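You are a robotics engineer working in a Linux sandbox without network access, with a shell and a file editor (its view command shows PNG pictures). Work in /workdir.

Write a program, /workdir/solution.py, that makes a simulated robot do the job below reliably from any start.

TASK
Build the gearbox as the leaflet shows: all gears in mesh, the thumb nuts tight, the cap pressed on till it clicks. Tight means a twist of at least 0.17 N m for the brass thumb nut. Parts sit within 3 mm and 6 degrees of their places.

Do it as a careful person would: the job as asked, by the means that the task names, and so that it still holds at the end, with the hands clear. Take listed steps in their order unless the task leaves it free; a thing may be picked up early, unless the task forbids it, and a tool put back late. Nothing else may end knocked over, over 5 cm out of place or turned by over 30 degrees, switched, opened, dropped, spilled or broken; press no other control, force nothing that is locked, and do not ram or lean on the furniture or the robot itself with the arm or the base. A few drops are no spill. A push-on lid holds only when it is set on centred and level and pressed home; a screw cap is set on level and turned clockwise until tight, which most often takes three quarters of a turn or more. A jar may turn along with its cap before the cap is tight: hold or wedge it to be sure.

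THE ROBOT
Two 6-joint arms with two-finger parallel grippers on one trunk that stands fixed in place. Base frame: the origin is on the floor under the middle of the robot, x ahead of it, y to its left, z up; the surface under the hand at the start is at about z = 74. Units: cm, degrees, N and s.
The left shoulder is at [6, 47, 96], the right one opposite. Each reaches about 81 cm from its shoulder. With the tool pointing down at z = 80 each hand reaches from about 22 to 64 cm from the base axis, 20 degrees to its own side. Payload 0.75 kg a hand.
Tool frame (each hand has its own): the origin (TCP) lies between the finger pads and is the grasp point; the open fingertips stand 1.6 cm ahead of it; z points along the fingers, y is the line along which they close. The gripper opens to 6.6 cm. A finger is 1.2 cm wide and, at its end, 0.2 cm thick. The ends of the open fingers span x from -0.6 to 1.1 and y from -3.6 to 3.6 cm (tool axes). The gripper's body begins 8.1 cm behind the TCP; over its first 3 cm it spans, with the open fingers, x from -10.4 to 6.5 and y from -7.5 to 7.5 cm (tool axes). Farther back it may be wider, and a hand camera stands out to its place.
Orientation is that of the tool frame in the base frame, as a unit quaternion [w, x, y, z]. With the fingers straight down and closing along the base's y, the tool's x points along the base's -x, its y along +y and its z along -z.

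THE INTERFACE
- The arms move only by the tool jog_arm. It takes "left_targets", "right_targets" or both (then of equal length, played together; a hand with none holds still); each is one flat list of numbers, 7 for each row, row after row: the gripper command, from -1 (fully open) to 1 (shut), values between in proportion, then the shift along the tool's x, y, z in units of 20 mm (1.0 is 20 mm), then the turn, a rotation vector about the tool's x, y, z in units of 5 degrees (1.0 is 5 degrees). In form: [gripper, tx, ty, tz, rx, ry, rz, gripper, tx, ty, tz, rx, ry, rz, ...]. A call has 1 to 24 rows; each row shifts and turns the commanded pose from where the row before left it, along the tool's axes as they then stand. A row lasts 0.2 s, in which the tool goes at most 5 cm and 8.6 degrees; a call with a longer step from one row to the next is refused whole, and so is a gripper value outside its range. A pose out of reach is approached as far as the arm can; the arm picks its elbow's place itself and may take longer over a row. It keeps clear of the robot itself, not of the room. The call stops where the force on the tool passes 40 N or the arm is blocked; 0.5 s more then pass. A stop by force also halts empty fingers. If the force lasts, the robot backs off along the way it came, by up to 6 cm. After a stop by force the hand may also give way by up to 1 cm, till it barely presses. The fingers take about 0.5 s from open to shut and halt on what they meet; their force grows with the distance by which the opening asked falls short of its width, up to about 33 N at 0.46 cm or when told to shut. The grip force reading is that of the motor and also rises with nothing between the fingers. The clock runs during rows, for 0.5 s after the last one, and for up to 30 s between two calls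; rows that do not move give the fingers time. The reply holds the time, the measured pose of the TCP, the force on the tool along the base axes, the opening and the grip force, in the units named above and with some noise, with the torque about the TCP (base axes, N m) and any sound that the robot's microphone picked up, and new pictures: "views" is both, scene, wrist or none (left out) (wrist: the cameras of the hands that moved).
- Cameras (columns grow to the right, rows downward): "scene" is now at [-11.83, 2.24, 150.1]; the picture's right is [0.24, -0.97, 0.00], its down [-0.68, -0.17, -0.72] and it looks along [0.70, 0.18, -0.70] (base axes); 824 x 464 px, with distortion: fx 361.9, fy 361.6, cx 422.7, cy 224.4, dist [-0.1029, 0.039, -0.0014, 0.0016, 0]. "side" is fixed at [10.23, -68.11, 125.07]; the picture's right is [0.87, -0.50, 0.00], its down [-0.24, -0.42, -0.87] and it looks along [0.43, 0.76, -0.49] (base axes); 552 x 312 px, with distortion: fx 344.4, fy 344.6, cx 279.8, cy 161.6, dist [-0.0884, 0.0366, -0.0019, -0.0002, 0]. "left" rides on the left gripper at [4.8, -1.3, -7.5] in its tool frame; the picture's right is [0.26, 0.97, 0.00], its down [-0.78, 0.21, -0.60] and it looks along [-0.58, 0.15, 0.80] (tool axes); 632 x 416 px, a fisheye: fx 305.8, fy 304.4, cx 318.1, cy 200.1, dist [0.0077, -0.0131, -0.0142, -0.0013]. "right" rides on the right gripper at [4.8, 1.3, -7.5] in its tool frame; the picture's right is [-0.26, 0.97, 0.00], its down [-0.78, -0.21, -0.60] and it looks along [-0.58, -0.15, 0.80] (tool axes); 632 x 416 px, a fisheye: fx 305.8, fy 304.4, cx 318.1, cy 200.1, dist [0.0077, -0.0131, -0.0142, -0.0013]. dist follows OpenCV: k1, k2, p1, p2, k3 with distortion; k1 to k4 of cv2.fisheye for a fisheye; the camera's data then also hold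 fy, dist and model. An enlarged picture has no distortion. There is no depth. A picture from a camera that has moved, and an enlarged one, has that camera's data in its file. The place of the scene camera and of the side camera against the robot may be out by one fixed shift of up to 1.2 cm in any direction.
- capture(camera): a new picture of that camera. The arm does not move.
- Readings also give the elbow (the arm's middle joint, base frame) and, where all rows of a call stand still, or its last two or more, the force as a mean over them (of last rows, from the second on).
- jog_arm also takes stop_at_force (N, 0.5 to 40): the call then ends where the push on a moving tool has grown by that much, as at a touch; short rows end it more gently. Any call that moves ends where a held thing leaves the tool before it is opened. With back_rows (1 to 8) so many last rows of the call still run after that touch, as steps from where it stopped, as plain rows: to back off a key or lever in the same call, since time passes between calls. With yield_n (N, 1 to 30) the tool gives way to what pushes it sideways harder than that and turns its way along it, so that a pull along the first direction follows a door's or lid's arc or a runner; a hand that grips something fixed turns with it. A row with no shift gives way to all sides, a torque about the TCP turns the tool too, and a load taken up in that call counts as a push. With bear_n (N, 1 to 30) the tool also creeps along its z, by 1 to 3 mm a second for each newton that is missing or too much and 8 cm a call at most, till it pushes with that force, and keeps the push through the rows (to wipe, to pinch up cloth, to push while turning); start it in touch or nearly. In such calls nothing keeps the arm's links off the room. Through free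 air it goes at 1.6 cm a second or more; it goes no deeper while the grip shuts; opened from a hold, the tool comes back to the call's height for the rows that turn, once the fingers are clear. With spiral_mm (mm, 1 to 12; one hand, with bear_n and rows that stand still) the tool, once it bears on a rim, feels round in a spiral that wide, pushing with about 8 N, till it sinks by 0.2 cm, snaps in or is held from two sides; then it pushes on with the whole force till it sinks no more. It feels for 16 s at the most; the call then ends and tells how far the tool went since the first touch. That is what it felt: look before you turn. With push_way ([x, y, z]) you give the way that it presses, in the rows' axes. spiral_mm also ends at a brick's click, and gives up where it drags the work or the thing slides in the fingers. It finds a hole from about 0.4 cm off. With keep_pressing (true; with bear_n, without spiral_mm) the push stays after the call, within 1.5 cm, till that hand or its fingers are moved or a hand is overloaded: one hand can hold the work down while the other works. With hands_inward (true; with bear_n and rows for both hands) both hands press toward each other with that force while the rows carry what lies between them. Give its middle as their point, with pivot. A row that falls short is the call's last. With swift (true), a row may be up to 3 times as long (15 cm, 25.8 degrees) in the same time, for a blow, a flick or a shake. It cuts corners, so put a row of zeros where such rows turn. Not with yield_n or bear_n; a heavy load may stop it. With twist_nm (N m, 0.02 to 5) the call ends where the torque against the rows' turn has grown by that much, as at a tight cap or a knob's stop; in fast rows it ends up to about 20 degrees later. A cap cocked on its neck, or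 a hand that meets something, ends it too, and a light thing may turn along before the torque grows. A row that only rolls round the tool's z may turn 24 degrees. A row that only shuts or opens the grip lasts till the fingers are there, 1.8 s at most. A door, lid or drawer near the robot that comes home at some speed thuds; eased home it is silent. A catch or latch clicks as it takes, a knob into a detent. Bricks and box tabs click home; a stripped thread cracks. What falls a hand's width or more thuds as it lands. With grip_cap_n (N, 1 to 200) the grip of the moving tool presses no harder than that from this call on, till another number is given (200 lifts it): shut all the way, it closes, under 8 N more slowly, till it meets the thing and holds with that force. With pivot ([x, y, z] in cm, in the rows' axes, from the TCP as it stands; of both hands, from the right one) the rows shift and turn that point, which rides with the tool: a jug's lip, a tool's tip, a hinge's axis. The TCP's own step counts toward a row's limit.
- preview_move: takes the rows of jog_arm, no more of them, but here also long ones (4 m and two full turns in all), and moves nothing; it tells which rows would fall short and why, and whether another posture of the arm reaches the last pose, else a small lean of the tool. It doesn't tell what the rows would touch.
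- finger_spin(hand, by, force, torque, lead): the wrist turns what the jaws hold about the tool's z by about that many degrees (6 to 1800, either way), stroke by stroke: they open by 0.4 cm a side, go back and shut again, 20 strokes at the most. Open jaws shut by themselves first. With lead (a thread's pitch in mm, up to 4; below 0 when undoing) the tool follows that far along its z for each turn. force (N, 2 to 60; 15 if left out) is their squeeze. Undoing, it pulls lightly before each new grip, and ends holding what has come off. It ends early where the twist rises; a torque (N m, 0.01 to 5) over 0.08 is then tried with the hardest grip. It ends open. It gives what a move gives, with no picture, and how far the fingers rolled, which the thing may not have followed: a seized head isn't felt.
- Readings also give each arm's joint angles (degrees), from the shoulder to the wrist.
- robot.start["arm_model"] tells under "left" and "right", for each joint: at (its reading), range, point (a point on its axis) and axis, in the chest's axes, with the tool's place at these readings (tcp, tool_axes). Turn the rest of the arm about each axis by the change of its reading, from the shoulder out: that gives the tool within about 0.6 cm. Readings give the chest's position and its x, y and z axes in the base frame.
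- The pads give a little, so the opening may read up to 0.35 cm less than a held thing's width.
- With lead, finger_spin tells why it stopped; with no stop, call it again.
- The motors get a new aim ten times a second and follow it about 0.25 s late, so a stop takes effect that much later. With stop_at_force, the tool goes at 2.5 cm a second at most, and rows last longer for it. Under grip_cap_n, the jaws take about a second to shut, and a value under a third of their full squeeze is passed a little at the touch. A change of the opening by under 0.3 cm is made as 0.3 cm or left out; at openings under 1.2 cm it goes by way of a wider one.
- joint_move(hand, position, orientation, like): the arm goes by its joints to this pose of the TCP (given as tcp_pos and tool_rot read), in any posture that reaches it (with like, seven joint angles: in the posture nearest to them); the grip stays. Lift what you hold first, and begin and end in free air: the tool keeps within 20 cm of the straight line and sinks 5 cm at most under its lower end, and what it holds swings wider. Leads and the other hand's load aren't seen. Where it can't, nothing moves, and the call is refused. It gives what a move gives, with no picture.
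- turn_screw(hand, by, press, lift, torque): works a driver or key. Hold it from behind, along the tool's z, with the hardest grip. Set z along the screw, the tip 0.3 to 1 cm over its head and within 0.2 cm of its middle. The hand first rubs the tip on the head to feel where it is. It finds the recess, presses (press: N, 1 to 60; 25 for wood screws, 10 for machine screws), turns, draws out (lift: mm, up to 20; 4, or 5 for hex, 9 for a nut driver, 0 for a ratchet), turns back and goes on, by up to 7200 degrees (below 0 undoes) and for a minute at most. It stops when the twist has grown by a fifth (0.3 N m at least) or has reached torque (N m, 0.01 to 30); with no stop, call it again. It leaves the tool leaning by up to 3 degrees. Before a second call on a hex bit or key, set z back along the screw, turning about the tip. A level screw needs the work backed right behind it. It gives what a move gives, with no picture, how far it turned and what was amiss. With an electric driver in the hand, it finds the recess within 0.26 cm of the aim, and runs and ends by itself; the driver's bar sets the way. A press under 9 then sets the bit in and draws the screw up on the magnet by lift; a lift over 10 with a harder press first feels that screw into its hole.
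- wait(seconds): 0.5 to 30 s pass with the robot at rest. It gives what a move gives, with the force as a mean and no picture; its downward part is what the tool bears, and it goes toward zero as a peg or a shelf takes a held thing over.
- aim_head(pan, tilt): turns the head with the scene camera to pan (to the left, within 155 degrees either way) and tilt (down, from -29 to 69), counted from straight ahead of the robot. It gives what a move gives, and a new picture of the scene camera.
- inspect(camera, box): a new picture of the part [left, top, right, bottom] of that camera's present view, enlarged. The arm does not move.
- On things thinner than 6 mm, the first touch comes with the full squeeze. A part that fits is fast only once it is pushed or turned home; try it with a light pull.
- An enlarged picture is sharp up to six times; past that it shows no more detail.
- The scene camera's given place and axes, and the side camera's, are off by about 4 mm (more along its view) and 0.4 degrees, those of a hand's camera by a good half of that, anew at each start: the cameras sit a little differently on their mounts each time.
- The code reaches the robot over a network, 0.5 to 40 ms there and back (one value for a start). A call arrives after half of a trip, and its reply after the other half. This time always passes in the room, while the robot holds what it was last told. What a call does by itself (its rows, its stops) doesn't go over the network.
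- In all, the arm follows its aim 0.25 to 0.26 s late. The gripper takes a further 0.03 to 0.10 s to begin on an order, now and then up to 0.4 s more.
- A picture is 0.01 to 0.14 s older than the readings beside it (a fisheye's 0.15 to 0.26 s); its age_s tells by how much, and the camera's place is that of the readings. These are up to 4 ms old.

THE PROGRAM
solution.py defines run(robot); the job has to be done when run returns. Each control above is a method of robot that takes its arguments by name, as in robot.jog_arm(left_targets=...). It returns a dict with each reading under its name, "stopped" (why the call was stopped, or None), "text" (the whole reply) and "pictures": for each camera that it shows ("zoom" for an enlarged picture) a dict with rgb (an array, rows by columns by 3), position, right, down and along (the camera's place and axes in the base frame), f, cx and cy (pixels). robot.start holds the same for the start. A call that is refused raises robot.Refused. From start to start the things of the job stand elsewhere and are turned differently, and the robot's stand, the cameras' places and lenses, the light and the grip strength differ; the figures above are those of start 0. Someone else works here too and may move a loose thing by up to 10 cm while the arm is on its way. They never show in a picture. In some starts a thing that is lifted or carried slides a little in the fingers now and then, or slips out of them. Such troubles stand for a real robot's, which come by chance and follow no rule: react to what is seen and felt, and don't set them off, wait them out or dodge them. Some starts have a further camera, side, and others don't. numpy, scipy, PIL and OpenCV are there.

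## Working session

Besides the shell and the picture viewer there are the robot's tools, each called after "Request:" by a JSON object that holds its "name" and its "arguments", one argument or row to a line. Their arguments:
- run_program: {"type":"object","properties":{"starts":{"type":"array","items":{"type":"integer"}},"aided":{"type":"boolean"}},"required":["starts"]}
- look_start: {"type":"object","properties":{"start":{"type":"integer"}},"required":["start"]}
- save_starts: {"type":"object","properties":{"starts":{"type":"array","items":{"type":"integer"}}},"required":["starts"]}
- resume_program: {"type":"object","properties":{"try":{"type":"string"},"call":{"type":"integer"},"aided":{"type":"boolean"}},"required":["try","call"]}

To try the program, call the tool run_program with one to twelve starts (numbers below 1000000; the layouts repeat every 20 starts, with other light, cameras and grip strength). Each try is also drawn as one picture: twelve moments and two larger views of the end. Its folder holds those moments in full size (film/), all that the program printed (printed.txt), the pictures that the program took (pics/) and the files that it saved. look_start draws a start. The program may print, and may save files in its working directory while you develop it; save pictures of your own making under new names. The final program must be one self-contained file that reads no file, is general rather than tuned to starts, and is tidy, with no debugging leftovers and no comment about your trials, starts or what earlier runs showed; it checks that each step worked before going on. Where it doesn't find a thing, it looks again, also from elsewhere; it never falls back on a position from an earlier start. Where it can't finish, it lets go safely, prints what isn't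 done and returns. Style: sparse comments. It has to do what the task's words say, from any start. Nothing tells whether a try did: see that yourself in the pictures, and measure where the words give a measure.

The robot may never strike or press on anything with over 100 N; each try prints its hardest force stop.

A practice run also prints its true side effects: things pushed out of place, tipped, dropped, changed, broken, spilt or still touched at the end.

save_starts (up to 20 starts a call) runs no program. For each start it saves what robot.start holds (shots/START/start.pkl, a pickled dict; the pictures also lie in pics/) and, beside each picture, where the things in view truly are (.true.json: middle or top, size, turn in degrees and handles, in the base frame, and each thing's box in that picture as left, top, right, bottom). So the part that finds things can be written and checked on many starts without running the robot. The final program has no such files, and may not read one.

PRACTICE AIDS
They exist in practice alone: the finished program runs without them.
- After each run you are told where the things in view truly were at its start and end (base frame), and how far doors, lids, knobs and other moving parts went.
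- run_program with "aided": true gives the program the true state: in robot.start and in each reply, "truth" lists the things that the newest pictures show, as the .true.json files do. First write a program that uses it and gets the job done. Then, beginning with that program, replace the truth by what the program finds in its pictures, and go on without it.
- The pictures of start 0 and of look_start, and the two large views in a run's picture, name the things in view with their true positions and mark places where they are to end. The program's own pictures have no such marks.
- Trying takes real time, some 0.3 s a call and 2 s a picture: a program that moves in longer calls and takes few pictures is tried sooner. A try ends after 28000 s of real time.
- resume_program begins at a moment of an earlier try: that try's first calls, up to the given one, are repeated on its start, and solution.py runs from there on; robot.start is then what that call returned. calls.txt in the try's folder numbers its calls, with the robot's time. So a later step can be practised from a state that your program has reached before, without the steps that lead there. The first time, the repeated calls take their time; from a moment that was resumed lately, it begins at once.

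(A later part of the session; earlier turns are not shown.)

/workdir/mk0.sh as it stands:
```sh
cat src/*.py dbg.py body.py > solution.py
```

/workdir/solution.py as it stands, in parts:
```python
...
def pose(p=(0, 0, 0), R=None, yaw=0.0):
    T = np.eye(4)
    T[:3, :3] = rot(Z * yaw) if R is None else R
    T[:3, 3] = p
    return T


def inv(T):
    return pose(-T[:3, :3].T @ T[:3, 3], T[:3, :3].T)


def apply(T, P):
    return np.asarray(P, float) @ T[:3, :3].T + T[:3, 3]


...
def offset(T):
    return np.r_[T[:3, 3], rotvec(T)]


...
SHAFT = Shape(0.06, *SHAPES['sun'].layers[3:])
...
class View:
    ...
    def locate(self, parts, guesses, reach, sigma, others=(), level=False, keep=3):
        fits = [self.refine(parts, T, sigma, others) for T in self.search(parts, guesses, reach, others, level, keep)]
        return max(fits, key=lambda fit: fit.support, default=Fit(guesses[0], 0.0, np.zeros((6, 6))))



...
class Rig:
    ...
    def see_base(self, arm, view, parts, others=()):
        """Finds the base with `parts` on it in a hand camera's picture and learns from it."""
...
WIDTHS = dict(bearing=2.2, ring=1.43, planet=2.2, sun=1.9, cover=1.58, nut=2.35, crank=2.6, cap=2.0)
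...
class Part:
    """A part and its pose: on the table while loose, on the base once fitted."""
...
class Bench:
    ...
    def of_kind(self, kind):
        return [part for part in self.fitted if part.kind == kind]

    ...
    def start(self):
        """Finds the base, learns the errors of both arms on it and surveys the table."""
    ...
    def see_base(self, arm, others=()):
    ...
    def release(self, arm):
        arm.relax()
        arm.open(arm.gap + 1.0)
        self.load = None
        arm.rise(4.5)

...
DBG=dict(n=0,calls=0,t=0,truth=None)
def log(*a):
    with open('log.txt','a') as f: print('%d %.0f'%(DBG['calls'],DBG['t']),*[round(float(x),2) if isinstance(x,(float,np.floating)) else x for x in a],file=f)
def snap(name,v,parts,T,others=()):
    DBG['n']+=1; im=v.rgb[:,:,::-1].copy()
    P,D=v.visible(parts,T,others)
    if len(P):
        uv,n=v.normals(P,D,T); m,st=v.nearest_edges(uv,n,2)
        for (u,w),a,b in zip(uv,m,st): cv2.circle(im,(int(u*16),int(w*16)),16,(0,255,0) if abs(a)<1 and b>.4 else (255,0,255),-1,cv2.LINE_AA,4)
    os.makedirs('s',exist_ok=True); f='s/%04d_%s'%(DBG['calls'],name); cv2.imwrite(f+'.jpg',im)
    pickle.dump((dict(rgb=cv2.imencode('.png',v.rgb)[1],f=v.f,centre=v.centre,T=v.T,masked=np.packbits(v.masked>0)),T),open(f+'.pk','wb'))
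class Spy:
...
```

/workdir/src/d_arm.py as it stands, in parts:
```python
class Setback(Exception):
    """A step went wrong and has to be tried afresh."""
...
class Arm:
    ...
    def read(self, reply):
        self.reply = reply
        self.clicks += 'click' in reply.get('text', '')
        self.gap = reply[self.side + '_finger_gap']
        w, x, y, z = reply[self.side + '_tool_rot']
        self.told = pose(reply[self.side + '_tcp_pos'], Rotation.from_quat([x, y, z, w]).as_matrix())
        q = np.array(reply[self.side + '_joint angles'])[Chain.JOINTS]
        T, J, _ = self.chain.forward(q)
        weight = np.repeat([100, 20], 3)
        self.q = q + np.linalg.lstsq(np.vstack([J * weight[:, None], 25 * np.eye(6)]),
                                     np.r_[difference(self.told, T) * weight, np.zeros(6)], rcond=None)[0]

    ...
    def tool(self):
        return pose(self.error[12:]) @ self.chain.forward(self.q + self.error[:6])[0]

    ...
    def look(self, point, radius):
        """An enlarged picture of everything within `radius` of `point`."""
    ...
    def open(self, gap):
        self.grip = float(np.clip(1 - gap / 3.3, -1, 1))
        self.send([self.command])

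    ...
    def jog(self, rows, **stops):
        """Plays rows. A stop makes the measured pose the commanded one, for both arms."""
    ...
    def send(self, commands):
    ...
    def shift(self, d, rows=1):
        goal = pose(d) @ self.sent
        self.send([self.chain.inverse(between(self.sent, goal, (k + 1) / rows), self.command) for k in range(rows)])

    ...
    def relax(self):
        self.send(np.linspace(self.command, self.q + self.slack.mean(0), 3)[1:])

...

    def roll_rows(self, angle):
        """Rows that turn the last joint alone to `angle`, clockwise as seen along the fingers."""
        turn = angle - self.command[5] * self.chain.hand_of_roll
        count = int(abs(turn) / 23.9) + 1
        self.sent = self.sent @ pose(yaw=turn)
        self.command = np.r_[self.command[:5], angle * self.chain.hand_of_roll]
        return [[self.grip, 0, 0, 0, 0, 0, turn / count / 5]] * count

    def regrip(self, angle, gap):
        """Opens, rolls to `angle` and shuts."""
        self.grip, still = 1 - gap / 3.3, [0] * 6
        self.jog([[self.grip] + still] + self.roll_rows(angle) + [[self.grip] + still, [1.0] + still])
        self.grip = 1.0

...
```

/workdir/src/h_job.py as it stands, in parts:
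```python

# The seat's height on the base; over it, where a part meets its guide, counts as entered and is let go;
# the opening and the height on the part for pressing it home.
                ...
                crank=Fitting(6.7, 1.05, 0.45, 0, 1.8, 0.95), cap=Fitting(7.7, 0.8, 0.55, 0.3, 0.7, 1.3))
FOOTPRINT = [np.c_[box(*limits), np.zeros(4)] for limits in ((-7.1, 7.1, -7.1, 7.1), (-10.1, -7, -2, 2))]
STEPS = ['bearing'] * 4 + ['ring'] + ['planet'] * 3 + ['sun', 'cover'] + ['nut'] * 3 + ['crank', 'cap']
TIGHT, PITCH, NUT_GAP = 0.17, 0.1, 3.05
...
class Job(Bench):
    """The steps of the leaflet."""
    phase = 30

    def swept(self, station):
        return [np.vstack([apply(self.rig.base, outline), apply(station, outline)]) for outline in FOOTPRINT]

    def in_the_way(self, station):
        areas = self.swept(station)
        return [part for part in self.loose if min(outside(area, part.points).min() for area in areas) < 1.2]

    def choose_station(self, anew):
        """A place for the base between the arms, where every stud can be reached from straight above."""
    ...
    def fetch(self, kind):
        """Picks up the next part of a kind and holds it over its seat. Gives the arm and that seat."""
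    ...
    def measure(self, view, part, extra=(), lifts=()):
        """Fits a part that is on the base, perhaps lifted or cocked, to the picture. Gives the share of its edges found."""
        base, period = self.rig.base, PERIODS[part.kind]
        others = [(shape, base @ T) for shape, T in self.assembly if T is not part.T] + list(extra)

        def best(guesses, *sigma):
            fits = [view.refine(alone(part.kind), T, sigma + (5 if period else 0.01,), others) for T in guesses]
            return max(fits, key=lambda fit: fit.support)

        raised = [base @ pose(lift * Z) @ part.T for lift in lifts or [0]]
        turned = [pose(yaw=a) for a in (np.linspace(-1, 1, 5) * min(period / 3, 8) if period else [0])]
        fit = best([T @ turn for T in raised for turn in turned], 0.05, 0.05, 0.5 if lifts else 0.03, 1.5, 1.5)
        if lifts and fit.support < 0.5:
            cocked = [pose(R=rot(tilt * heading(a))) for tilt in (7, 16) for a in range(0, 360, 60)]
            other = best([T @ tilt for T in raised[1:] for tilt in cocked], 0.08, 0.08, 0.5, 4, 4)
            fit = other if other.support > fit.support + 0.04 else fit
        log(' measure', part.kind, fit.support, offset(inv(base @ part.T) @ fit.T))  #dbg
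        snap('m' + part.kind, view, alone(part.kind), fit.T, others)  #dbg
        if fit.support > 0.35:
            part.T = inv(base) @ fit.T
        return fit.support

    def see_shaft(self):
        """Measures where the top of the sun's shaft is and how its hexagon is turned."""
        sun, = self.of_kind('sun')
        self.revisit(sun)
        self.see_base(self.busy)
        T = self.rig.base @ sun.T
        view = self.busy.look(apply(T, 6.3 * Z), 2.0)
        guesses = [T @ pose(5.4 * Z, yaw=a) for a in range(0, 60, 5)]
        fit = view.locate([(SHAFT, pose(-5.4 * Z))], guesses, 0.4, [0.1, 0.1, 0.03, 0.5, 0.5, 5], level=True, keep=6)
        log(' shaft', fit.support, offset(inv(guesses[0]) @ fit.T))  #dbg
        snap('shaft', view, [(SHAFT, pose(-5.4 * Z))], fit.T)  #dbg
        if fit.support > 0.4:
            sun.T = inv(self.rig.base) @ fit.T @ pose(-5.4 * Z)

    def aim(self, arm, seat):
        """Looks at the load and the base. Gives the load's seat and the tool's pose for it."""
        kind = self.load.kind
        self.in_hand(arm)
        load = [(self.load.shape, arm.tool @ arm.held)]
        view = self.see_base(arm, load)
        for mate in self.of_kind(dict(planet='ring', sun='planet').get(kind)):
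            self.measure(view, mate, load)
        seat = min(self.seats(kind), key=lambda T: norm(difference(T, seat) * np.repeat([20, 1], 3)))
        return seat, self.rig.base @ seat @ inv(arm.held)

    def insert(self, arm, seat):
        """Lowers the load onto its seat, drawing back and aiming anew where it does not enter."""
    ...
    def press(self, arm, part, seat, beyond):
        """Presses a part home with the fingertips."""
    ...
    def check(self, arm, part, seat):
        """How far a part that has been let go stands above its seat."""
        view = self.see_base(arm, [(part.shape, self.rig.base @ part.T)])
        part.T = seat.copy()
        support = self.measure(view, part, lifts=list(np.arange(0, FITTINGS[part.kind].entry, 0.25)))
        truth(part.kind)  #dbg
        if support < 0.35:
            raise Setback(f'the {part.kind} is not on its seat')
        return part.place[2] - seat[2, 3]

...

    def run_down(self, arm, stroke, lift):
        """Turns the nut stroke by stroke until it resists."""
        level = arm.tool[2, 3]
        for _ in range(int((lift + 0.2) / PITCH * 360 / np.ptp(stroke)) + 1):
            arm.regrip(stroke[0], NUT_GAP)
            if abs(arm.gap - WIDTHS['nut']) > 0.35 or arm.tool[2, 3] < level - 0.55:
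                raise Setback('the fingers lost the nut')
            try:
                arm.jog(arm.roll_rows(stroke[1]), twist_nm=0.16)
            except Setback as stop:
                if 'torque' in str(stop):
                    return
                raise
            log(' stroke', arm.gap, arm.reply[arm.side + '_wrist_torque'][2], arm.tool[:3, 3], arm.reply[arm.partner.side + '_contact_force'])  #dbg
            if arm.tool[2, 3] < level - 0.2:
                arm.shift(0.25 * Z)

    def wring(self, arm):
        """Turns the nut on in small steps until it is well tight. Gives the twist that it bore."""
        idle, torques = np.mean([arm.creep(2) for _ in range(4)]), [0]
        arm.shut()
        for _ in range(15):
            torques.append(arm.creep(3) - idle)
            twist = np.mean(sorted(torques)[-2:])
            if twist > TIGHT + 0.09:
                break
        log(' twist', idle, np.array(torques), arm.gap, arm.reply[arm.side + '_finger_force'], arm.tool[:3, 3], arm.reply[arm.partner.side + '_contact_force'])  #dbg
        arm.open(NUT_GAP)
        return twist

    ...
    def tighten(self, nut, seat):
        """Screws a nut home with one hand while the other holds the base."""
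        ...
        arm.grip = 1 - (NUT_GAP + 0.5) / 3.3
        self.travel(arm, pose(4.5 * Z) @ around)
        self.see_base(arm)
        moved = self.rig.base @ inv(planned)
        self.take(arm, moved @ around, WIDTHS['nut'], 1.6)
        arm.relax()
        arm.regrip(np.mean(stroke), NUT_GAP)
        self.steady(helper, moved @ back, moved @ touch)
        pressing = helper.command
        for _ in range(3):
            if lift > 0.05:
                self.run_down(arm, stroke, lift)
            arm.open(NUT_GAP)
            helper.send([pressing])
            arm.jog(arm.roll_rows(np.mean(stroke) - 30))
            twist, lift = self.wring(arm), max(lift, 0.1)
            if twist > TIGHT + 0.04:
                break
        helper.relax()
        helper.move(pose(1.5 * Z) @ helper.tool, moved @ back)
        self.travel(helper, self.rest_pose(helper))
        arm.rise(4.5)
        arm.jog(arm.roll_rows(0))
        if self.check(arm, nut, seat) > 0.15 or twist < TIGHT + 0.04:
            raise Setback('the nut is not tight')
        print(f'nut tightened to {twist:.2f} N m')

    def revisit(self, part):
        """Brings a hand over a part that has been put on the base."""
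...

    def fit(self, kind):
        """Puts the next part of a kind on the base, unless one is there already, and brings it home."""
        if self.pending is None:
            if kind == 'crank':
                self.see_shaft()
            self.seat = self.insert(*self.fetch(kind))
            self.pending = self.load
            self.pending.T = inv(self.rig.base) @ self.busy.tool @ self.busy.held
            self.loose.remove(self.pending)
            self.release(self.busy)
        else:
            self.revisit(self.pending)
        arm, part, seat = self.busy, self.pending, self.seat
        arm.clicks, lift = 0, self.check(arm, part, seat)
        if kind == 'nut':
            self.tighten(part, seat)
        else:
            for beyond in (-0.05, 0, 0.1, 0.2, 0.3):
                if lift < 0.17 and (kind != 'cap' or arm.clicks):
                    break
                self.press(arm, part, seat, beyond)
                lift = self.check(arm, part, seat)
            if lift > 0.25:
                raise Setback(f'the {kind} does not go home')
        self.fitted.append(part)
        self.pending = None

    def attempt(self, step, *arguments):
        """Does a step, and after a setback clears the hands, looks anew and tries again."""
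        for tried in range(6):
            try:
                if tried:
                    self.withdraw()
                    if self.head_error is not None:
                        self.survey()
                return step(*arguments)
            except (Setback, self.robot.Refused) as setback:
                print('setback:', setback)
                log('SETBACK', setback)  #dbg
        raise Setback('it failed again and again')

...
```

```bash
cd /workdir && python - <<'EOF'
import re
p='src/h_job.py'; s=open(p).read()
old=s[s.index("# The seat's height on the base"):s.index("FOOTPRINT =")]
new='''# The seat's height on the base; over it, where a part meets its guide, counts as entered, is let go and counts as home;
# the opening and the height on the part for pressing it home.
Fitting = namedtuple('Fitting', 'seat entry entered release home press_gap press_height')
FITTINGS = dict(bearing=Fitting(1.33, 1.42, 1.1, 0.55, 0.17, 1.25, 0.7), ring=Fitting(1.2, 2.5, 0.6, 0, 0.17, 0.0, 1.19),
                planet=Fitting(1.3, 1.15, 0.8, 0, 0.17, 1.2, 2.3), sun=Fitting(1.3, 1.2, 0.8, 0, 0.17, 0.0, 7.2),
                cover=Fitting(2.5, 2.95, 1.6, 0, 0.17, 3.0, 2.2), nut=Fitting(4.7, 1.15, 0.85, 0.55, 0.15, 0, 0),
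                crank=Fitting(6.7, 1.05, 0.45, 0, 0.3, 1.8, 0.95), cap=Fitting(7.7, 0.8, 0.55, 0.3, 0.4, 0.7, 1.3))
'''
s=s.replace(old,new)
old=s[s.index("    def see_shaft(self):"):s.index("    def aim(self, arm, seat):")]
new='''    def see_shaft(self):
        """Measures where the top of the sun's shaft is and, while it is bare, how its hexagon is turned."""
        sun, = self.of_kind('sun')
        self.revisit(Part('cap', pose(apply(sun.T, 6.4 * Z))))
        self.see_base(self.busy)
        T, shaft = self.rig.base @ sun.T, [(SHAFT, pose(-5.4 * Z))]
        cranks = [(crank.shape, self.rig.base @ crank.T) for crank in self.of_kind('crank')]
        view = self.busy.look(apply(T, 6.3 * Z), 2.0)
        guesses = [T @ pose(5.4 * Z, yaw=a) for a in ([0] if cranks else range(0, 60, 5))]
        fit = view.locate(shaft, guesses, 0.5, [0.1, 0.1, 0.03, 0.5, 0.5, 5], cranks, level=True, keep=6)
        log(' shaft', fit.support, offset(inv(guesses[0]) @ fit.T))  #dbg
        snap('shaft', view, shaft, fit.T, cranks)  #dbg
        if fit.support > 0.4:
            sun.T = inv(self.rig.base) @ fit.T @ pose(-5.4 * Z)

'''
s=s.replace(old,new)
s=s.replace("        if support < 0.35:\n            raise Setback(f'the {part.kind} is not on its seat')","        if support < 0.3:\n            raise Setback(f'the {part.kind} is not on its seat')")
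s=s.replace("        if fit.support > 0.35:\n            part.T = inv(base) @ fit.T","        if fit.support > 0.3:\n            part.T = inv(base) @ fit.T")
old=s[s.index("    def run_down(self"):s.index("    def wring(self")]
new='''    def run_down(self, arm, stroke, due, level, twist):
        """Turns the nut stroke by stroke, gently toward the end, until it resists. Gives the turn that is still due."""
        while due > -720:
            arm.regrip(stroke[0], NUT_GAP)
            sunk = level - arm.tool[2, 3]
            if abs(arm.gap - WIDTHS['nut']) > 0.35 or sunk > 0.55:
                raise Setback('the fingers lost the nut')
            try:
                arm.jog(arm.roll_rows(stroke[1], 23.9 if due > 520 else 8), twist_nm=twist)
            except Setback as stop:
                if 'torque' not in str(stop):
                    raise
                return due - (arm.q[5] * arm.chain.hand_of_roll - stroke[0])
            due -= np.ptp(stroke)
            log(' stroke', due, arm.gap, arm.reply[arm.side + '_wrist_torque'][2], arm.tool[:3, 3], arm.reply[arm.partner.side + '_contact_force'])  #dbg
            if abs(sunk) > 0.15:
                arm.shift(np.clip(sunk, -0.25, 0.25) * Z)
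        return due

'''
s=s.replace(old,new)
old=s[s.index("        pressing = helper.command\n"):s.index("        helper.relax()\n")]
new='''        pressing, due = helper.command, lift / PITCH * 360
        for tried in range(6):
            if tried or lift > 0.05:
                due = self.run_down(arm, stroke, due, (moved @ around)[2, 3], 0.09 + 0.015 * tried) - 45
            arm.open(NUT_GAP)
            helper.send([pressing])
            arm.jog(arm.roll_rows(np.mean(stroke) - 30))
            twist = self.wring(arm)
            if twist > TIGHT + 0.04 or due < -720:
                break
'''
s=s.replace(old,new)
s=s.replace("        if self.check(arm, nut, seat) > 0.15 or twist","        if self.check(arm, nut, seat) > FITTINGS['nut'].home or twist")
old=s[s.index("    def fit(self, kind):"):s.index("    def attempt(self")]
new='''    def fit(self, kind):
        """Puts the next part of a kind on the base, unless one is there already, and brings it home."""
        if self.pending is None:
            if kind in ('crank', 'cap'):
                self.see_shaft()
            arm, seat = self.fetch(kind)
            self.clicks = self.heard
            self.seat, self.pending = self.insert(arm, seat), self.load
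            self.pending.T = inv(self.rig.base) @ arm.tool @ arm.held
            self.loose.remove(self.pending)
            self.release(arm)
        else:
            self.revisit(self.pending)
        arm, part, seat, home = self.busy, self.pending, self.seat, FITTINGS[kind].home
        lift = self.check(arm, part, seat)
        if kind == 'nut':
            self.tighten(part, seat)
        else:
            for beyond in (-0.05, 0, 0.1, 0.2, 0.3):
                if lift < home and (kind != 'cap' or self.heard > self.clicks):
                    break
                self.press(arm, part, seat, beyond)
                lift = self.check(arm, part, seat)
            if lift > (0.17 if kind == 'cap' and self.heard == self.clicks else home + 0.08):
                raise Setback(f'the {kind} does not go home')
        self.fitted.append(part)
        self.pending = None

'''
s=s.replace(old,new)
s=s.replace('''    phase = 30

''','''    phase, clicks = 30, 0

    @property
    def heard(self):
        return sum(arm.clicks for arm in self.arms)

''')
open(p,'w').write(s)
p='src/d_arm.py'; s=open(p).read()
s=s.replace("self.clicks += 'click' in reply.get('text', '')","self.clicks += any(sound in reply.get('text', '') for sound in ('click', 'snap'))")
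s=s.replace("def roll_rows(self, angle):","def roll_rows(self, angle, step=23.9):").replace("count = int(abs(turn) / 23.9) + 1","count = int(abs(turn) / step) + 1")
open(p,'w').write(s)
EOF
cat > body.py <<'EOF'
_run=run
def final(robot):
    robot.aim_head(pan=0,tilt=55)
    for t in DBG['truth'] or []: log('  END',t['name'],t['centre'],t['yaw'],'tilt',t['tilt'],t['foot_top_z'])
def run(robot):
    robot=Spy(robot)
    if robot.start['t']<1:
        try: _run(robot)
        except Exception:
            import traceback; log('CRASH',traceback.format_exc()); raise
        return final(robot)
EOF
sh mk0.sh && python -c "import ast;ast.parse(open('solution.py').read())" && grep -n "TEXT" runs/037*/log.txt | tail -5; ls runs | tail -3; nproc; free -g; df -h /workdir | tail -1; du -sh runs
```

```text
234:876 1017   TEXT ['heard: snap']
035_start105
036_start105
037_start105
2
               total        used        free      shared  buff/cache   available
Mem:               3           0           3           0           0           3
Swap:              0           0           0
/dev/vda        252G  3.8G   78G   5% /
1.8G	runs
```

Request:
{"name": "run_program", "arguments": {
  "starts": [120,121,122,123,124,126],
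  "aided": true
}}

```text
start 120: the program ran to its end; ended at 421 s after 386 calls; force stops 0; side effects: none; picture: runs/038_start120/film.png
truly, at the start (base frame, cm): gearbox base middle [52.5, 2.8, 76.9], turned -104.0 degrees; skate bearing middle [29.9, -6.8, 75.5], turned -71.0 degrees; skate bearing middle [31.7, -11.9, 75.5], turned -71.0 degrees; skate bearing middle [33.5, -17.0, 75.5], turned -71.0 degrees; skate bearing middle [35.3, -22.1, 75.5], turned -71.0 degrees; ring gear middle [53.2, 27.1, 74.6], turned 171.0 degrees; planet gear middle [30.5, 26.7, 75.1], turned -82.0 degrees; planet gear middle [37.0, 27.5, 75.1], turned -81.0 degrees; planet gear middle [32.6, 5.6, 75.1], turned -35.0 degrees; sun gear middle [40.6, 20.7, 77.6], turned -95.0 degrees; three-armed cover middle [50.9, -17.4, 75.1], turned 94.0 degrees; hand crank middle [31.3, 18.1, 75.7], turned 144.0 degrees; brass thumb nut middle [39.9, 11.8, 74.8], turned -129.0 degrees; brass thumb nut middle [32.6, -27.4, 74.8], turned -22.0 degrees; brass thumb nut middle [41.7, -15.5, 74.8], turned 31.0 degrees; shaft cap middle [47.5, -26.7, 74.7], turned -155.0 degrees
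truly, at the end (base frame, cm): gearbox base middle [40.8, 2.7, 76.9], turned -74.0 degrees; skate bearing middle [40.3, -2.1, 75.7], turned -102.0 degrees; skate bearing middle [38.6, 3.9, 75.7], turned -72.0 degrees; skate bearing middle [27.8, -0.4, 74.3], turned -52.0 degrees; skate bearing middle [35.4, -22.5, 75.5], turned -70.0 degrees; ring gear middle [53.2, 27.1, 74.6], turned 171.0 degrees; planet gear middle [30.5, 26.7, 75.1], turned -82.0 degrees; planet gear middle [37.0, 27.5, 75.1], turned -81.0 degrees; planet gear middle [46.7, 16.9, 75.1], turned -21.0 degrees; sun gear middle [40.6, 20.7, 77.6], turned -95.0 degrees; three-armed cover middle [50.9, -17.4, 75.1], turned 94.0 degrees; hand crank middle [31.3, 18.1, 75.7], turned 144.0 degrees; brass thumb nut middle [27.6, 14.0, 74.8], turned -144.0 degrees; brass thumb nut middle [32.6, -27.4, 74.8], turned -22.0 degrees; brass thumb nut middle [41.7, -15.5, 74.8], turned 31.0 degrees; shaft cap middle [47.5, -26.7, 74.7], turned -155.0 degrees
setback: stopped in row 15 (left hand): the held thing left the tool; the commanded pose is now the measured one
setback: the base is not where it was
setback: the bearing is not where it was
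setback: the bearing is not where it was
setback: the bearing is not where it was
setback: the bearing is not where it was
setback: the bearing is not where it was
not done (it failed again and again): bearing, bearing, ring, planet, planet, planet, sun, cover, nut, nut, nut, crank, cap

start 121: the program ran to its end; ended at 1415 s after 1069 calls; force stops 0; side effects: none; picture: runs/038_start121/film.png
truly, at the start (base frame, cm): gearbox base middle [52.4, -5.0, 76.9], turned -83.0 degrees; skate bearing middle [35.1, -16.4, 75.5], turned -96.0 degrees; skate bearing middle [34.6, -21.8, 75.5], turned -96.0 degrees; skate bearing middle [34.1, -27.2, 75.5], turned -96.0 degrees; skate bearing middle [33.5, -32.6, 75.5], turned -96.0 degrees; ring gear middle [51.8, 16.7, 74.6], turned -106.0 degrees; planet gear middle [31.8, 1.3, 75.1], turned -70.0 degrees; planet gear middle [30.3, -6.3, 75.1], turned -10.0 degrees; planet gear middle [37.6, -7.2, 75.1], turned 24.0 degrees; sun gear middle [37.8, 18.5, 77.6], turned -90.0 degrees; three-armed cover middle [52.2, -29.7, 75.1], turned -89.0 degrees; hand crank middle [38.4, 3.8, 75.7], turned -103.0 degrees; brass thumb nut middle [44.0, -19.8, 74.8], turned -115.0 degrees; brass thumb nut middle [42.4, -36.7, 74.8], turned 113.0 degrees; brass thumb nut middle [42.8, -31.9, 74.8], turned -18.0 degrees; shaft cap middle [36.1, 11.0, 74.7], turned 23.0 degrees
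truly, at the end (base frame, cm): gearbox base middle [35.4, -0.9, 76.9], turned -94.0 degrees; skate bearing middle [38.9, -2.6, 75.7], turned -69.0 degrees; skate bearing middle [33.2, -5.3, 75.7], turned -22.0 degrees; skate bearing middle [33.7, 0.9, 75.6], turned -99.0 degrees; skate bearing middle [35.3, -2.3, 75.7], turned -71.0 degrees; ring gear middle [35.3, -2.3, 75.8], turned -92.0 degrees; planet gear middle [33.7, 1.0, 76.4], turned -74.0 degrees; planet gear middle [38.9, -2.6, 76.5], turned 17.0 degrees; planet gear middle [33.2, -5.3, 76.5], turned 77.0 degrees; sun gear middle [35.3, -2.4, 78.9], turned -101.0 degrees; three-armed cover middle [35.8, -3.5, 77.6], turned 25.0 degrees; hand crank middle [37.1, -4.0, 82.2], turned -40.0 degrees; brass thumb nut middle [31.1, -2.0, 79.5], turned -123.0 degrees; brass thumb nut middle [37.6, 1.2, 79.5], turned 168.0 degrees; brass thumb nut middle [37.1, -6.1, 79.5], turned -9.0 degrees; shaft cap middle [35.4, -2.5, 82.4], turned 58.0 degrees
nut tightened to 0.29 N m
nut tightened to 0.27 N m
nut tightened to 0.31 N m
the gearbox is built

start 122: the program ran to its end; ended at 1454 s after 1116 calls; force stops 0; side effects: none; picture: runs/038_start122/film.png
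truly, at the start (base frame, cm): gearbox base middle [50.5, 3.9, 76.9], turned -90.0 degrees; skate bearing middle [29.7, -7.0, 75.5], turned -91.0 degrees; skate bearing middle [29.7, -12.4, 75.5], turned -91.0 degrees; skate bearing middle [29.6, -17.8, 75.5], turned -91.0 degrees; skate bearing middle [29.5, -23.2, 75.5], turned -91.0 degrees; ring gear middle [52.6, 22.8, 74.6], turned -77.0 degrees; planet gear middle [35.9, 27.5, 75.1], turned -89.0 degrees; planet gear middle [31.9, 13.0, 75.1], turned -108.0 degrees; planet gear middle [37.6, 5.2, 75.1], turned -151.0 degrees; sun gear middle [39.5, 20.3, 77.6], turned -107.0 degrees; three-armed cover middle [49.5, -16.6, 75.1], turned 175.0 degrees; hand crank middle [38.8, -3.1, 75.7], turned -74.0 degrees; brass thumb nut middle [39.7, -11.6, 74.8], turned -21.0 degrees; brass thumb nut middle [60.7, -23.6, 74.8], turned 109.0 degrees; brass thumb nut middle [38.2, -23.0, 74.8], turned -137.0 degrees; shaft cap middle [61.5, -15.1, 74.7], turned 53.0 degrees
truly, at the end (base frame, cm): gearbox base middle [39.4, 0.8, 76.9], turned -83.0 degrees; skate bearing middle [38.1, -3.9, 75.6], turned -129.0 degrees; skate bearing middle [37.4, 2.3, 75.6], turned -99.0 degrees; skate bearing middle [43.1, -0.2, 75.6], turned -39.0 degrees; skate bearing middle [39.5, -0.6, 75.7], turned -141.0 degrees; ring gear middle [39.5, -0.6, 75.8], turned -154.0 degrees; planet gear middle [38.1, -3.9, 76.4], turned -72.0 degrees; planet gear middle [37.4, 2.3, 76.4], turned -130.0 degrees; planet gear middle [43.1, -0.2, 76.4], turned 171.0 degrees; sun gear middle [39.5, -0.6, 78.9], turned -142.0 degrees; three-armed cover middle [40.1, 0.6, 77.6], turned 157.0 degrees; hand crank middle [29.5, 5.4, 75.7], turned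 -87.0 degrees; brass thumb nut middle [35.4, -1.1, 79.5], turned -58.0 degrees; brass thumb nut middle [41.2, 3.2, 79.5], turned 149.0 degrees; brass thumb nut middle [42.0, -4.0, 79.5], turned -137.0 degrees; shaft cap middle [61.5, -15.1, 74.7], turned 53.0 degrees
setback: the planet is not on its seat
nut tightened to 0.29 N m
nut tightened to 0.27 N m
setback: the base is not where it was
setback: the base is not where it was
setback: the base is not where it was
setback: the base is not where it was
setback: the base is not where it was
setback: the base is not where it was
not done (it failed again and again): nut, crank, cap

start 123: the program ran to its end; ended at 978 s after 881 calls; force stops 0; side effects: gb nut1 is still touched; gb nut1 does not stay where it was left; picture: runs/038_start123/film.png
truly, at the start (base frame, cm): gearbox base middle [51.7, 2.3, 76.9], turned -88.0 degrees; skate bearing middle [30.5, -7.6, 75.5], turned -80.0 degrees; skate bearing middle [31.5, -12.9, 75.5], turned -80.0 degrees; skate bearing middle [32.4, -18.3, 75.5], turned -80.0 degrees; skate bearing middle [33.4, -23.6, 75.5], turned -80.0 degrees; ring gear middle [52.8, 20.0, 74.6], turned -89.0 degrees; planet gear middle [40.8, 28.3, 75.1], turned 59.0 degrees; planet gear middle [57.7, 32.7, 75.1], turned -105.0 degrees; planet gear middle [33.3, 13.9, 75.1], turned 77.0 degrees; sun gear middle [34.9, 3.2, 77.6], turned 131.0 degrees; three-armed cover middle [53.5, -17.1, 75.1], turned -81.0 degrees; hand crank middle [40.0, 12.6, 75.7], turned -94.0 degrees; brass thumb nut middle [41.1, -13.7, 74.8], turned 34.0 degrees; brass thumb nut middle [40.2, -20.8, 74.8], turned 165.0 degrees; brass thumb nut middle [36.6, -28.4, 74.8],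 turned -178.0 degrees; shaft cap middle [40.6, -5.5, 74.7], turned -166.0 degrees
truly, at the end (base frame, cm): gearbox base middle [38.7, 1.2, 76.9], turned -83.0 degrees; skate bearing middle [37.5, -3.5, 75.7], turned -106.0 degrees; skate bearing middle [36.7, 2.7, 75.7], turned -86.0 degrees; skate bearing middle [42.5, 0.3, 75.6], turned -95.0 degrees; skate bearing middle [38.9, -0.1, 75.7], turned -119.0 degrees; ring gear middle [39.0, -0.1, 75.8], turned -172.0 degrees; planet gear middle [42.5, 0.3, 76.4], turned 54.0 degrees; planet gear middle [37.5, -3.4, 76.5], turned -123.0 degrees; planet gear middle [36.8, 2.7, 76.5], turned 53.0 degrees; sun gear middle [38.9, -0.2, 78.9], turned 124.0 degrees; three-armed cover middle [37.7, -0.3, 77.6], turned -83.0 degrees; hand crank middle [42.9, 18.0, 75.7], turned -53.0 degrees; brass thumb nut middle [34.7, -0.7, 79.5], turned 20.0 degrees; brass thumb nut middle [39.8, -12.3, 77.1], turned -164.0 degrees; brass thumb nut middle [36.6, -28.4, 74.8], turned -178.0 degrees; shaft cap middle [28.1, -1.8, 74.7], turned -151.0 degrees
setback: stopped in row 1 (left hand): the held thing left the tool; the commanded pose is now the measured one
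setback: stopped in row 10 (left hand): the held thing left the tool; the commanded pose is now the measured one
nut tightened to 0.27 N m
setback: the base is not where it was
setback: the nut has slipped
setback: the nut has slipped
setback: the nut has slipped
setback: the nut has slipped
setback: the nut has slipped
not done (it failed again and again): nut, nut, crank, cap

start 124: the program ran to its end; ended at 618 s after 604 calls; force stops 0; side effects: gb sun is still touched; picture: runs/038_start124/film.png
truly, at the start (base frame, cm): gearbox base middle [55.5, -1.4, 76.9], turned -91.0 degrees; skate bearing middle [34.9, -12.5, 75.5], turned -83.0 degrees; skate bearing middle [35.6, -17.9, 75.5], turned -83.0 degrees; skate bearing middle [36.3, -23.2, 75.5], turned -83.0 degrees; skate bearing middle [37.0, -28.6, 75.5], turned -83.0 degrees; ring gear middle [57.2, 20.0, 74.6], turned -108.0 degrees; planet gear middle [36.8, 21.6, 75.1], turned -73.0 degrees; planet gear middle [38.3, 14.9, 75.1], turned -85.0 degrees; planet gear middle [38.1, -4.2, 75.1], turned 145.0 degrees; sun gear middle [43.9, 21.6, 77.6], turned -87.0 degrees; three-armed cover middle [53.0, -22.6, 75.1], turned -86.0 degrees; hand crank middle [44.8, 6.5, 75.7], turned -97.0 degrees; brass thumb nut middle [64.3, -15.1, 74.8], turned 166.0 degrees; brass thumb nut middle [48.2, -33.1, 74.8], turned -46.0 degrees; brass thumb nut middle [42.6, -15.0, 74.8], turned -172.0 degrees; shaft cap middle [43.6, -27.0, 74.7], turned 154.0 degrees
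truly, at the end (base frame, cm): gearbox base middle [40.5, 1.9, 76.9], turned -106.0 degrees; skate bearing middle [37.5, -2.0, 75.7], turned -11.0 degrees; skate bearing middle [43.6, -0.4, 75.7], turned -103.0 degrees; skate bearing middle [39.2, 4.0, 75.7], turned -32.0 degrees; skate bearing middle [40.1, 0.6, 75.6], turned -68.0 degrees; ring gear middle [40.2, 0.6, 75.8], turned -125.0 degrees; planet gear middle [43.6, -0.4, 76.5], turned -57.0 degrees; planet gear middle [39.2, 4.0, 76.5], turned -91.0 degrees; planet gear middle [37.6, -1.9, 76.5], turned 151.0 degrees; sun gear middle [33.4, 15.8, 79.6], turned -95.0 degrees; three-armed cover middle [53.0, -22.6, 75.1], turned -86.0 degrees; hand crank middle [47.8, 13.7, 75.7], turned -22.0 degrees; brass thumb nut middle [64.3, -15.1, 74.8], turned 166.0 degrees; brass thumb nut middle [48.2, -33.1, 74.8], turned -46.0 degrees; brass thumb nut middle [42.6, -15.0, 74.8], turned -173.0 degrees; shaft cap middle [43.6, -27.0, 74.7], turned 154.0 degrees
setback: stopped in row 7 (right hand): the held thing left the tool; the commanded pose is now the measured one
setback: stopped in row 12 (right hand): the held thing left the tool; the commanded pose is now the measured one
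setback: the sun has slipped
setback: the sun has slipped
setback: the sun has slipped
setback: the sun has slipped
setback: the sun has slipped
setback: the sun has slipped
not done (it failed again and again): sun, cover, nut, nut, nut, crank, cap

start 126: the program ran to its end; ended at 1559 s after 1212 calls; force stops 1, the hardest at 40 N; side effects: none; picture: runs/038_start126/film.png
truly, at the start (base frame, cm): gearbox base middle [51.8, -8.2, 76.9], turned -94.0 degrees; skate bearing middle [30.0, -19.7, 75.5], turned -89.0 degrees; skate bearing middle [30.1, -25.1, 75.5], turned -89.0 degrees; skate bearing middle [30.2, -30.5, 75.5], turned -89.0 degrees; skate bearing middle [30.3, -35.9, 75.5], turned -89.0 degrees; ring gear middle [51.3, 10.8, 74.6], turned -81.0 degrees; planet gear middle [47.2, 23.2, 75.1], turned 77.0 degrees; planet gear middle [31.6, -7.0, 75.1], turned 20.0 degrees; planet gear middle [38.6, -10.8, 75.1], turned 159.0 degrees; sun gear middle [31.6, 14.4, 77.6], turned 126.0 degrees; three-armed cover middle [51.3, -29.6, 75.1], turned -94.0 degrees; hand crank middle [38.3, 2.4, 75.7], turned 52.0 degrees; brass thumb nut middle [40.3, -37.5, 74.8], turned -148.0 degrees; brass thumb nut middle [60.4, -22.7, 74.8], turned -109.0 degrees; brass thumb nut middle [37.6, -30.1, 74.8], turned 60.0 degrees; shaft cap middle [37.5, -19.4, 74.7], turned -9.0 degrees
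truly, at the end (base frame, cm): gearbox base middle [36.4, -0.4, 76.9], turned -103.0 degrees; skate bearing middle [39.6, -2.6, 75.7], turned -72.0 degrees; skate bearing middle [33.6, -4.4, 75.6], turned -26.0 degrees; skate bearing middle [35.0, 1.6, 75.8], turned -117.0 degrees; skate bearing middle [36.0, -1.8, 75.7], turned -71.0 degrees; ring gear middle [36.0, -1.8, 75.8], turned -91.0 degrees; planet gear middle [35.0, 1.6, 76.6], turned 98.0 degrees; planet gear middle [33.6, -4.4, 76.4], turned 98.0 degrees; planet gear middle [39.5, -2.6, 76.5], turned -172.0 degrees; sun gear middle [36.1, -1.6, 78.9], turned 131.0 degrees; three-armed cover middle [36.5, -3.0, 77.6], turned 17.0 degrees; hand crank middle [36.8, 0.7, 82.2], turned 71.0 degrees; brass thumb nut middle [32.0, -0.9, 79.5], turned -166.0 degrees; brass thumb nut middle [38.9, 1.3, 79.5], turned -106.0 degrees; brass thumb nut middle [37.3, -5.8, 79.5], turned 103.0 degrees; shaft cap middle [36.1, -1.4, 82.4], turned -57.0 degrees
nut tightened to 0.27 N m
nut tightened to 0.30 N m
nut tightened to 0.26 N m
setback: the cap is not on its seat
setback: the cap is not on its seat
setback: the cap is not on its seat
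setback: the cap does not go home
setback: the cap is not on its seat
the gearbox is built
```

```bash
cd /workdir; cat mon.txt | awk 'NR%6==1' | head -40; ls runs | tail -7
```

```text
01:33:45 268 0.06 1 335 608 743 656 705 661 684 1394 13 846 1193 1237
01:39:46 1519 0.93 25 684 1394 13 846 1193 1237 307 299 299 302 302 287
01:45:46 1162 0.69 18 684 1394 13 846 1193 1237 421 602 609 634 618 605
01:51:46 1118 0.02 17 684 1394 13 846 1193 1237 421 729 768 768 618 706
01:57:47 1115 0.12 17 684 1394 13 846 1193 1237 421 796 838 825 618 834
02:03:47 1062 0.36 17 684 1394 13 846 1193 1237 421 907 955 969 618 892
02:09:47 901 0.00 13 684 1394 13 846 1193 1237 421 977 1021 978 618 943
02:15:47 923 0.16 13 684 1394 13 846 1193 1237 421 1104 1140 978 618 1082
02:21:48 905 0.00 13 684 1394 13 846 1193 1237 421 1178 1209 978 618 1158
02:27:48 1017 1.25 13 684 1394 13 846 1193 1237 421 1243 1339 978 618 1381
02:33:48 366 0.40 1 684 1394 13 846 1193 1237 421 1415 1454 978 618 1559
037_start105
038_start120
038_start121
038_start122
038_start123
038_start124
038_start126
```

```bash
cd /workdir && for s in 121 126; do grep END runs/038_start$s/log.txt | cut -c1-150; done; grep -v -E "^[0-9]+ [0-9]+  +(line|travel|lower)" runs/038_start120/log.txt | cut -c1-220 | tail -60
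```

```text
1069 1415   END gearbox base [35.4, -0.9, 76.9] -94.0 tilt 0 [74.0, 79.8]
1069 1415   END skate bearing [38.9, -2.6, 75.7] -69.0 tilt 2 [75.3, 76.1]
1069 1415   END skate bearing [33.2, -5.3, 75.7] -22.0 tilt 1 [75.3, 76.0]
1069 1415   END skate bearing [33.7, 0.9, 75.6] -99.0 tilt 0 [75.3, 76.0]
1069 1415   END skate bearing [35.3, -2.3, 75.7] -71.0 tilt 2 [75.3, 76.0]
1069 1415   END ring gear [35.3, -2.3, 75.8] -92.0 tilt 0 [75.2, 76.4]
1069 1415   END planet gear [33.7, 1.0, 76.4] -74.0 tilt 0 [75.3, 77.6]
1069 1415   END planet gear [38.9, -2.6, 76.5] 17.0 tilt 2 [75.2, 77.7]
1069 1415   END planet gear [33.2, -5.3, 76.5] 77.0 tilt 1 [75.3, 77.7]
1069 1415   END sun gear [35.3, -2.4, 78.9] -101.0 tilt 2 [75.2, 82.6]
1069 1415   END three-armed cover [35.8, -3.5, 77.6] 25.0 tilt 0 [76.5, 78.7]
1069 1415   END hand crank [37.1, -4.0, 82.2] -40.0 tilt 4 [80.4, 84.1]
1069 1415   END brass thumb nut [31.1, -2.0, 79.5] -123.0 tilt 0 [78.7, 80.3]
1069 1415   END brass thumb nut [37.6, 1.2, 79.5] 168.0 tilt 0 [78.7, 80.3]
1069 1415   END brass thumb nut [37.1, -6.1, 79.5] -9.0 tilt 0 [78.7, 80.3]
1069 1415   END shaft cap [35.4, -2.5, 82.4] 58.0 tilt 2 [81.7, 83.2]
1212 1559   END gearbox base [36.4, -0.4, 76.9] -103.0 tilt 0 [74.0, 79.8]
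1212 1559   END skate bearing [39.6, -2.6, 75.7] -72.0 tilt 1 [75.3, 76.0]
1212 1559   END skate bearing [33.6, -4.4, 75.6] -26.0 tilt 0 [75.3, 76.0]
1212 1559   END skate bearing [35.0, 1.6, 75.8] -117.0 tilt 1 [75.4, 76.1]
1212 1559   END skate bearing [36.0, -1.8, 75.7] -71.0 tilt 2 [75.3, 76.1]
1212 1559   END ring gear [36.0, -1.8, 75.8] -91.0 tilt 0 [75.2, 76.4]
1212 1559   END planet gear [35.0, 1.6, 76.6] 98.0 tilt 1 [75.4, 77.7]
1212 1559   END planet gear [33.6, -4.4, 76.4] 98.0 tilt 0 [75.3, 77.6]
1212 1559   END planet gear [39.5, -2.6, 76.5] -172.0 tilt 1 [75.3, 77.6]
1212 1559   END sun gear [36.1, -1.6, 78.9] 131.0 tilt 3 [75.2, 82.7]
1212 1559   END three-armed cover [36.5, -3.0, 77.6] 17.0 tilt 0 [76.5, 78.7]
1212 1559   END hand crank [36.8, 0.7, 82.2] 71.0 tilt 5 [80.3, 84.2]
1212 1559   END brass thumb nut [32.0, -0.9, 79.5] -166.0 tilt 0 [78.7, 80.3]
1212 1559   END brass thumb nut [38.9, 1.3, 79.5] -106.0 tilt 0 [78.7, 80.3]
1212 1559   END brass thumb nut [37.3, -5.8, 79.5] 103.0 tilt 0 [78.7, 80.3]
1212 1559   END shaft cap [36.1, -1.4, 82.4] -57.0 tilt 3 [81.7, 83.2]
279 292  base 0.74 [-0.02  0.01  0.06]
279 292  measure bearing 0.69 [ 0.02  0.01 -0.07 -0.03  0.28 -0.  ]
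279 292   TRUE skate bearing [37.9, -3.3, 75.7] -115.0 tilt 1 [75.3, 76.0]
279 292   TRUE skate bearing [37.6, 2.9, 75.7] -85.0 tilt 0 [75.3, 76.0]
279 292   TRUE skate bearing [33.5, -17.4, 75.5] -69.0 tilt 0 [75.2, 75.9]
279 292 plan bearing 1.34
279 292 PICK bearing [ 33.83 -17.    75.34] cost 1.34 right lean 14.0 stretch 36.04 55.37
282 297  spot bearing 0.72 [ 0.01 -0.12 -0.2  -0.03  0.06  0.  ]
289 302  dip [ 0.39 -0.48  0.81]
290 304  gap 2.05 [ 0.94 -0.59  0.82]
294 307  hand bearing 0.79 2.05 [-0.03 -0.02  0.02  0.06 -0.45  0.1 ]
296 308  base None [0. 0. 0.]
296 308 SETBACK the base is not where it was
302 316  hand bearing 0.76 2.05 [-0.   -0.    0.01 -0.14  0.04  0.03]
317 328  find_base 0.34 0.81 [ 1.3   1.1   0.   -0.    0.01  4.16] [ 1.62  1.31  0.   -0.02 -0.   13.04]
317 328 survey [('ring', [53.5, 27.1]), ('cover', [49.9, -17.5]), ('sun', [40.9, 20.7]), ('crank', [33.4, 16.8]), ('planet', [47.0, 16.9]), ('planet', [30.7, 26.6]), ('planet', [37.2, 27.5]), ('bearing', [35.7, -22.5]), 
317 328 plan bearing 0.7
317 328 PICK bearing [27.43 -0.33 75.31] cost 0.7 left lean 14.0 stretch 47.2 54.1
320 337  spot bearing 0.16 [ 0.64  0.64 -0.05  0.01  0.01 -0.  ]
320 337 SETBACK the bearing is not where it was
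332 346  find_base 0.8 0.8 [ 0.    0.    0.   -0.02 -0.01  0.01] [ 0.    0.    0.   -0.02 -0.01  0.01]
332 346 survey [('ring', [53.5, 27.1]), ('cover', [49.9, -17.5]), ('sun', [40.9, 20.7]), ('crank', [33.4, 16.8]), ('planet', [30.7, 26.6]), ('planet', [47.0, 16.9]), ('planet', [37.2, 27.5]), ('bearing', [35.7, -22.5]), 
332 346 plan bearing 0.7
332 346 PICK bearing [27.43 -0.33 75.31] cost 0.7 left lean 14.0 stretch 47.2 54.1
335 356  spot bearing 0.17 [ 0.63  0.62 -0.05  0.01  0.01 -0.  ]
335 356 SETBACK the bearing is not where it was
347 365  find_base 0.81 0.81 [ 0.    0.    0.   -0.02 -0.01  0.01] [ 0.    0.    0.   -0.02 -0.01  0.01]
347 365 survey [('ring', [53.5, 27.1]), ('cover', [49.9, -17.5]), ('sun', [40.9, 20.7]), ('crank', [33.4, 16.8]), ('planet', [30.7, 26.6]), ('planet', [47.0, 16.9]), ('planet', [37.2, 27.5]), ('bearing', [35.8, -22.5]), 
347 365 plan bearing 0.7
347 365 PICK bearing [27.43 -0.33 75.31] cost 0.7 left lean 14.0 stretch 47.2 54.1
350 374  spot bearing 0.17 [ 0.61  0.61 -0.05  0.01  0.01 -0.  ]
350 374 SETBACK the bearing is not where it was
362 383  find_base 0.8 0.8 [-0.   -0.    0.   -0.02 -0.01 -0.04] [-0.   -0.    0.   -0.02 -0.01 -0.04]
362 383 survey [('ring', [53.5, 27.1]), ('cover', [49.9, -17.5]), ('sun', [40.9, 20.7]), ('crank', [33.4, 16.8]), ('planet', [30.7, 26.6]), ('planet', [47.0, 16.9]), ('planet', [37.2, 27.5]), ('bearing', [35.8, -22.5]), 
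362 383 plan bearing 0.7
362 383 PICK bearing [27.43 -0.33 75.31] cost 0.7 left lean 14.0 stretch 47.2 54.1
365 393  spot bearing 0.17 [ 0.63  0.61 -0.05  0.01  0.01 -0.  ]
365 393 SETBACK the bearing is not where it was
377 402  find_base 0.81 0.81 [ 0.   -0.    0.   -0.02 -0.01 -0.04] [ 0.   -0.    0.   -0.02 -0.01 -0.04]
377 402 survey [('ring', [53.5, 27.1]), ('cover', [49.9, -17.5]), ('sun', [40.9, 20.7]), ('crank', [33.4, 16.8]), ('planet', [30.7, 26.6]), ('planet', [47.0, 16.9]), ('planet', [37.2, 27.5]), ('bearing', [35.8, -22.5]), 
377 402 plan bearing 0.7
377 402 PICK bearing [27.43 -0.33 75.31] cost 0.7 left lean 14.0 stretch 47.2 54.1
380 412  spot bearing 0.17 [ 0.66  0.59 -0.05  0.01  0.01 -0.  ]
380 412 SETBACK the bearing is not where it was
386 421   END gearbox base [40.8, 2.7, 76.9] -74.0 tilt 0 [74.0, 79.8]
386 421   END skate bearing [40.3, -2.1, 75.7] -102.0 tilt 1 [75.3, 76.0]
386 421   END skate bearing [38.6, 3.9, 75.7] -72.0 tilt 0 [75.3, 76.0]
386 421   END skate bearing [27.8, -0.4, 74.3] -52.0 tilt 0 [74.0, 74.7]
386 421   END skate bearing [35.4, -22.5, 75.5] -70.0 tilt 0 [75.2, 75.9]
386 421   END ring gear [53.2, 27.1, 74.6] 171.0 tilt 0 [74.0, 75.2]
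386 421   END planet gear [30.5, 26.7, 75.1] -82.0 tilt 0 [74.0, 76.3]
386 421   END planet gear [37.0, 27.5, 75.1] -81.0 tilt 0 [74.0, 76.3]
386 421   END planet gear [46.7, 16.9, 75.1] -21.0 tilt 0 [74.0, 76.3]
386 421   END sun gear [40.6, 20.7, 77.6] -95.0 tilt 0 [74.0, 81.2]
386 421   END three-armed cover [50.9, -17.4, 75.1] 94.0 tilt 0 [74.0, 76.2]
386 421   END hand crank [31.3, 18.1, 75.7] 144.0 tilt 0 [74.0, 77.3]
386 421   END brass thumb nut [27.6, 14.0, 74.8] -144.0 tilt 0 [74.0, 75.6]
386 421   END brass thumb nut [32.6, -27.4, 74.8] -22.0 tilt 0 [74.0, 75.6]
386 421   END brass thumb nut [41.7, -15.5, 74.8] 31.0 tilt 0 [74.0, 75.6]
386 421   END shaft cap [47.5, -26.7, 74.7] -155.0 tilt 0 [74.0, 75.4]
```

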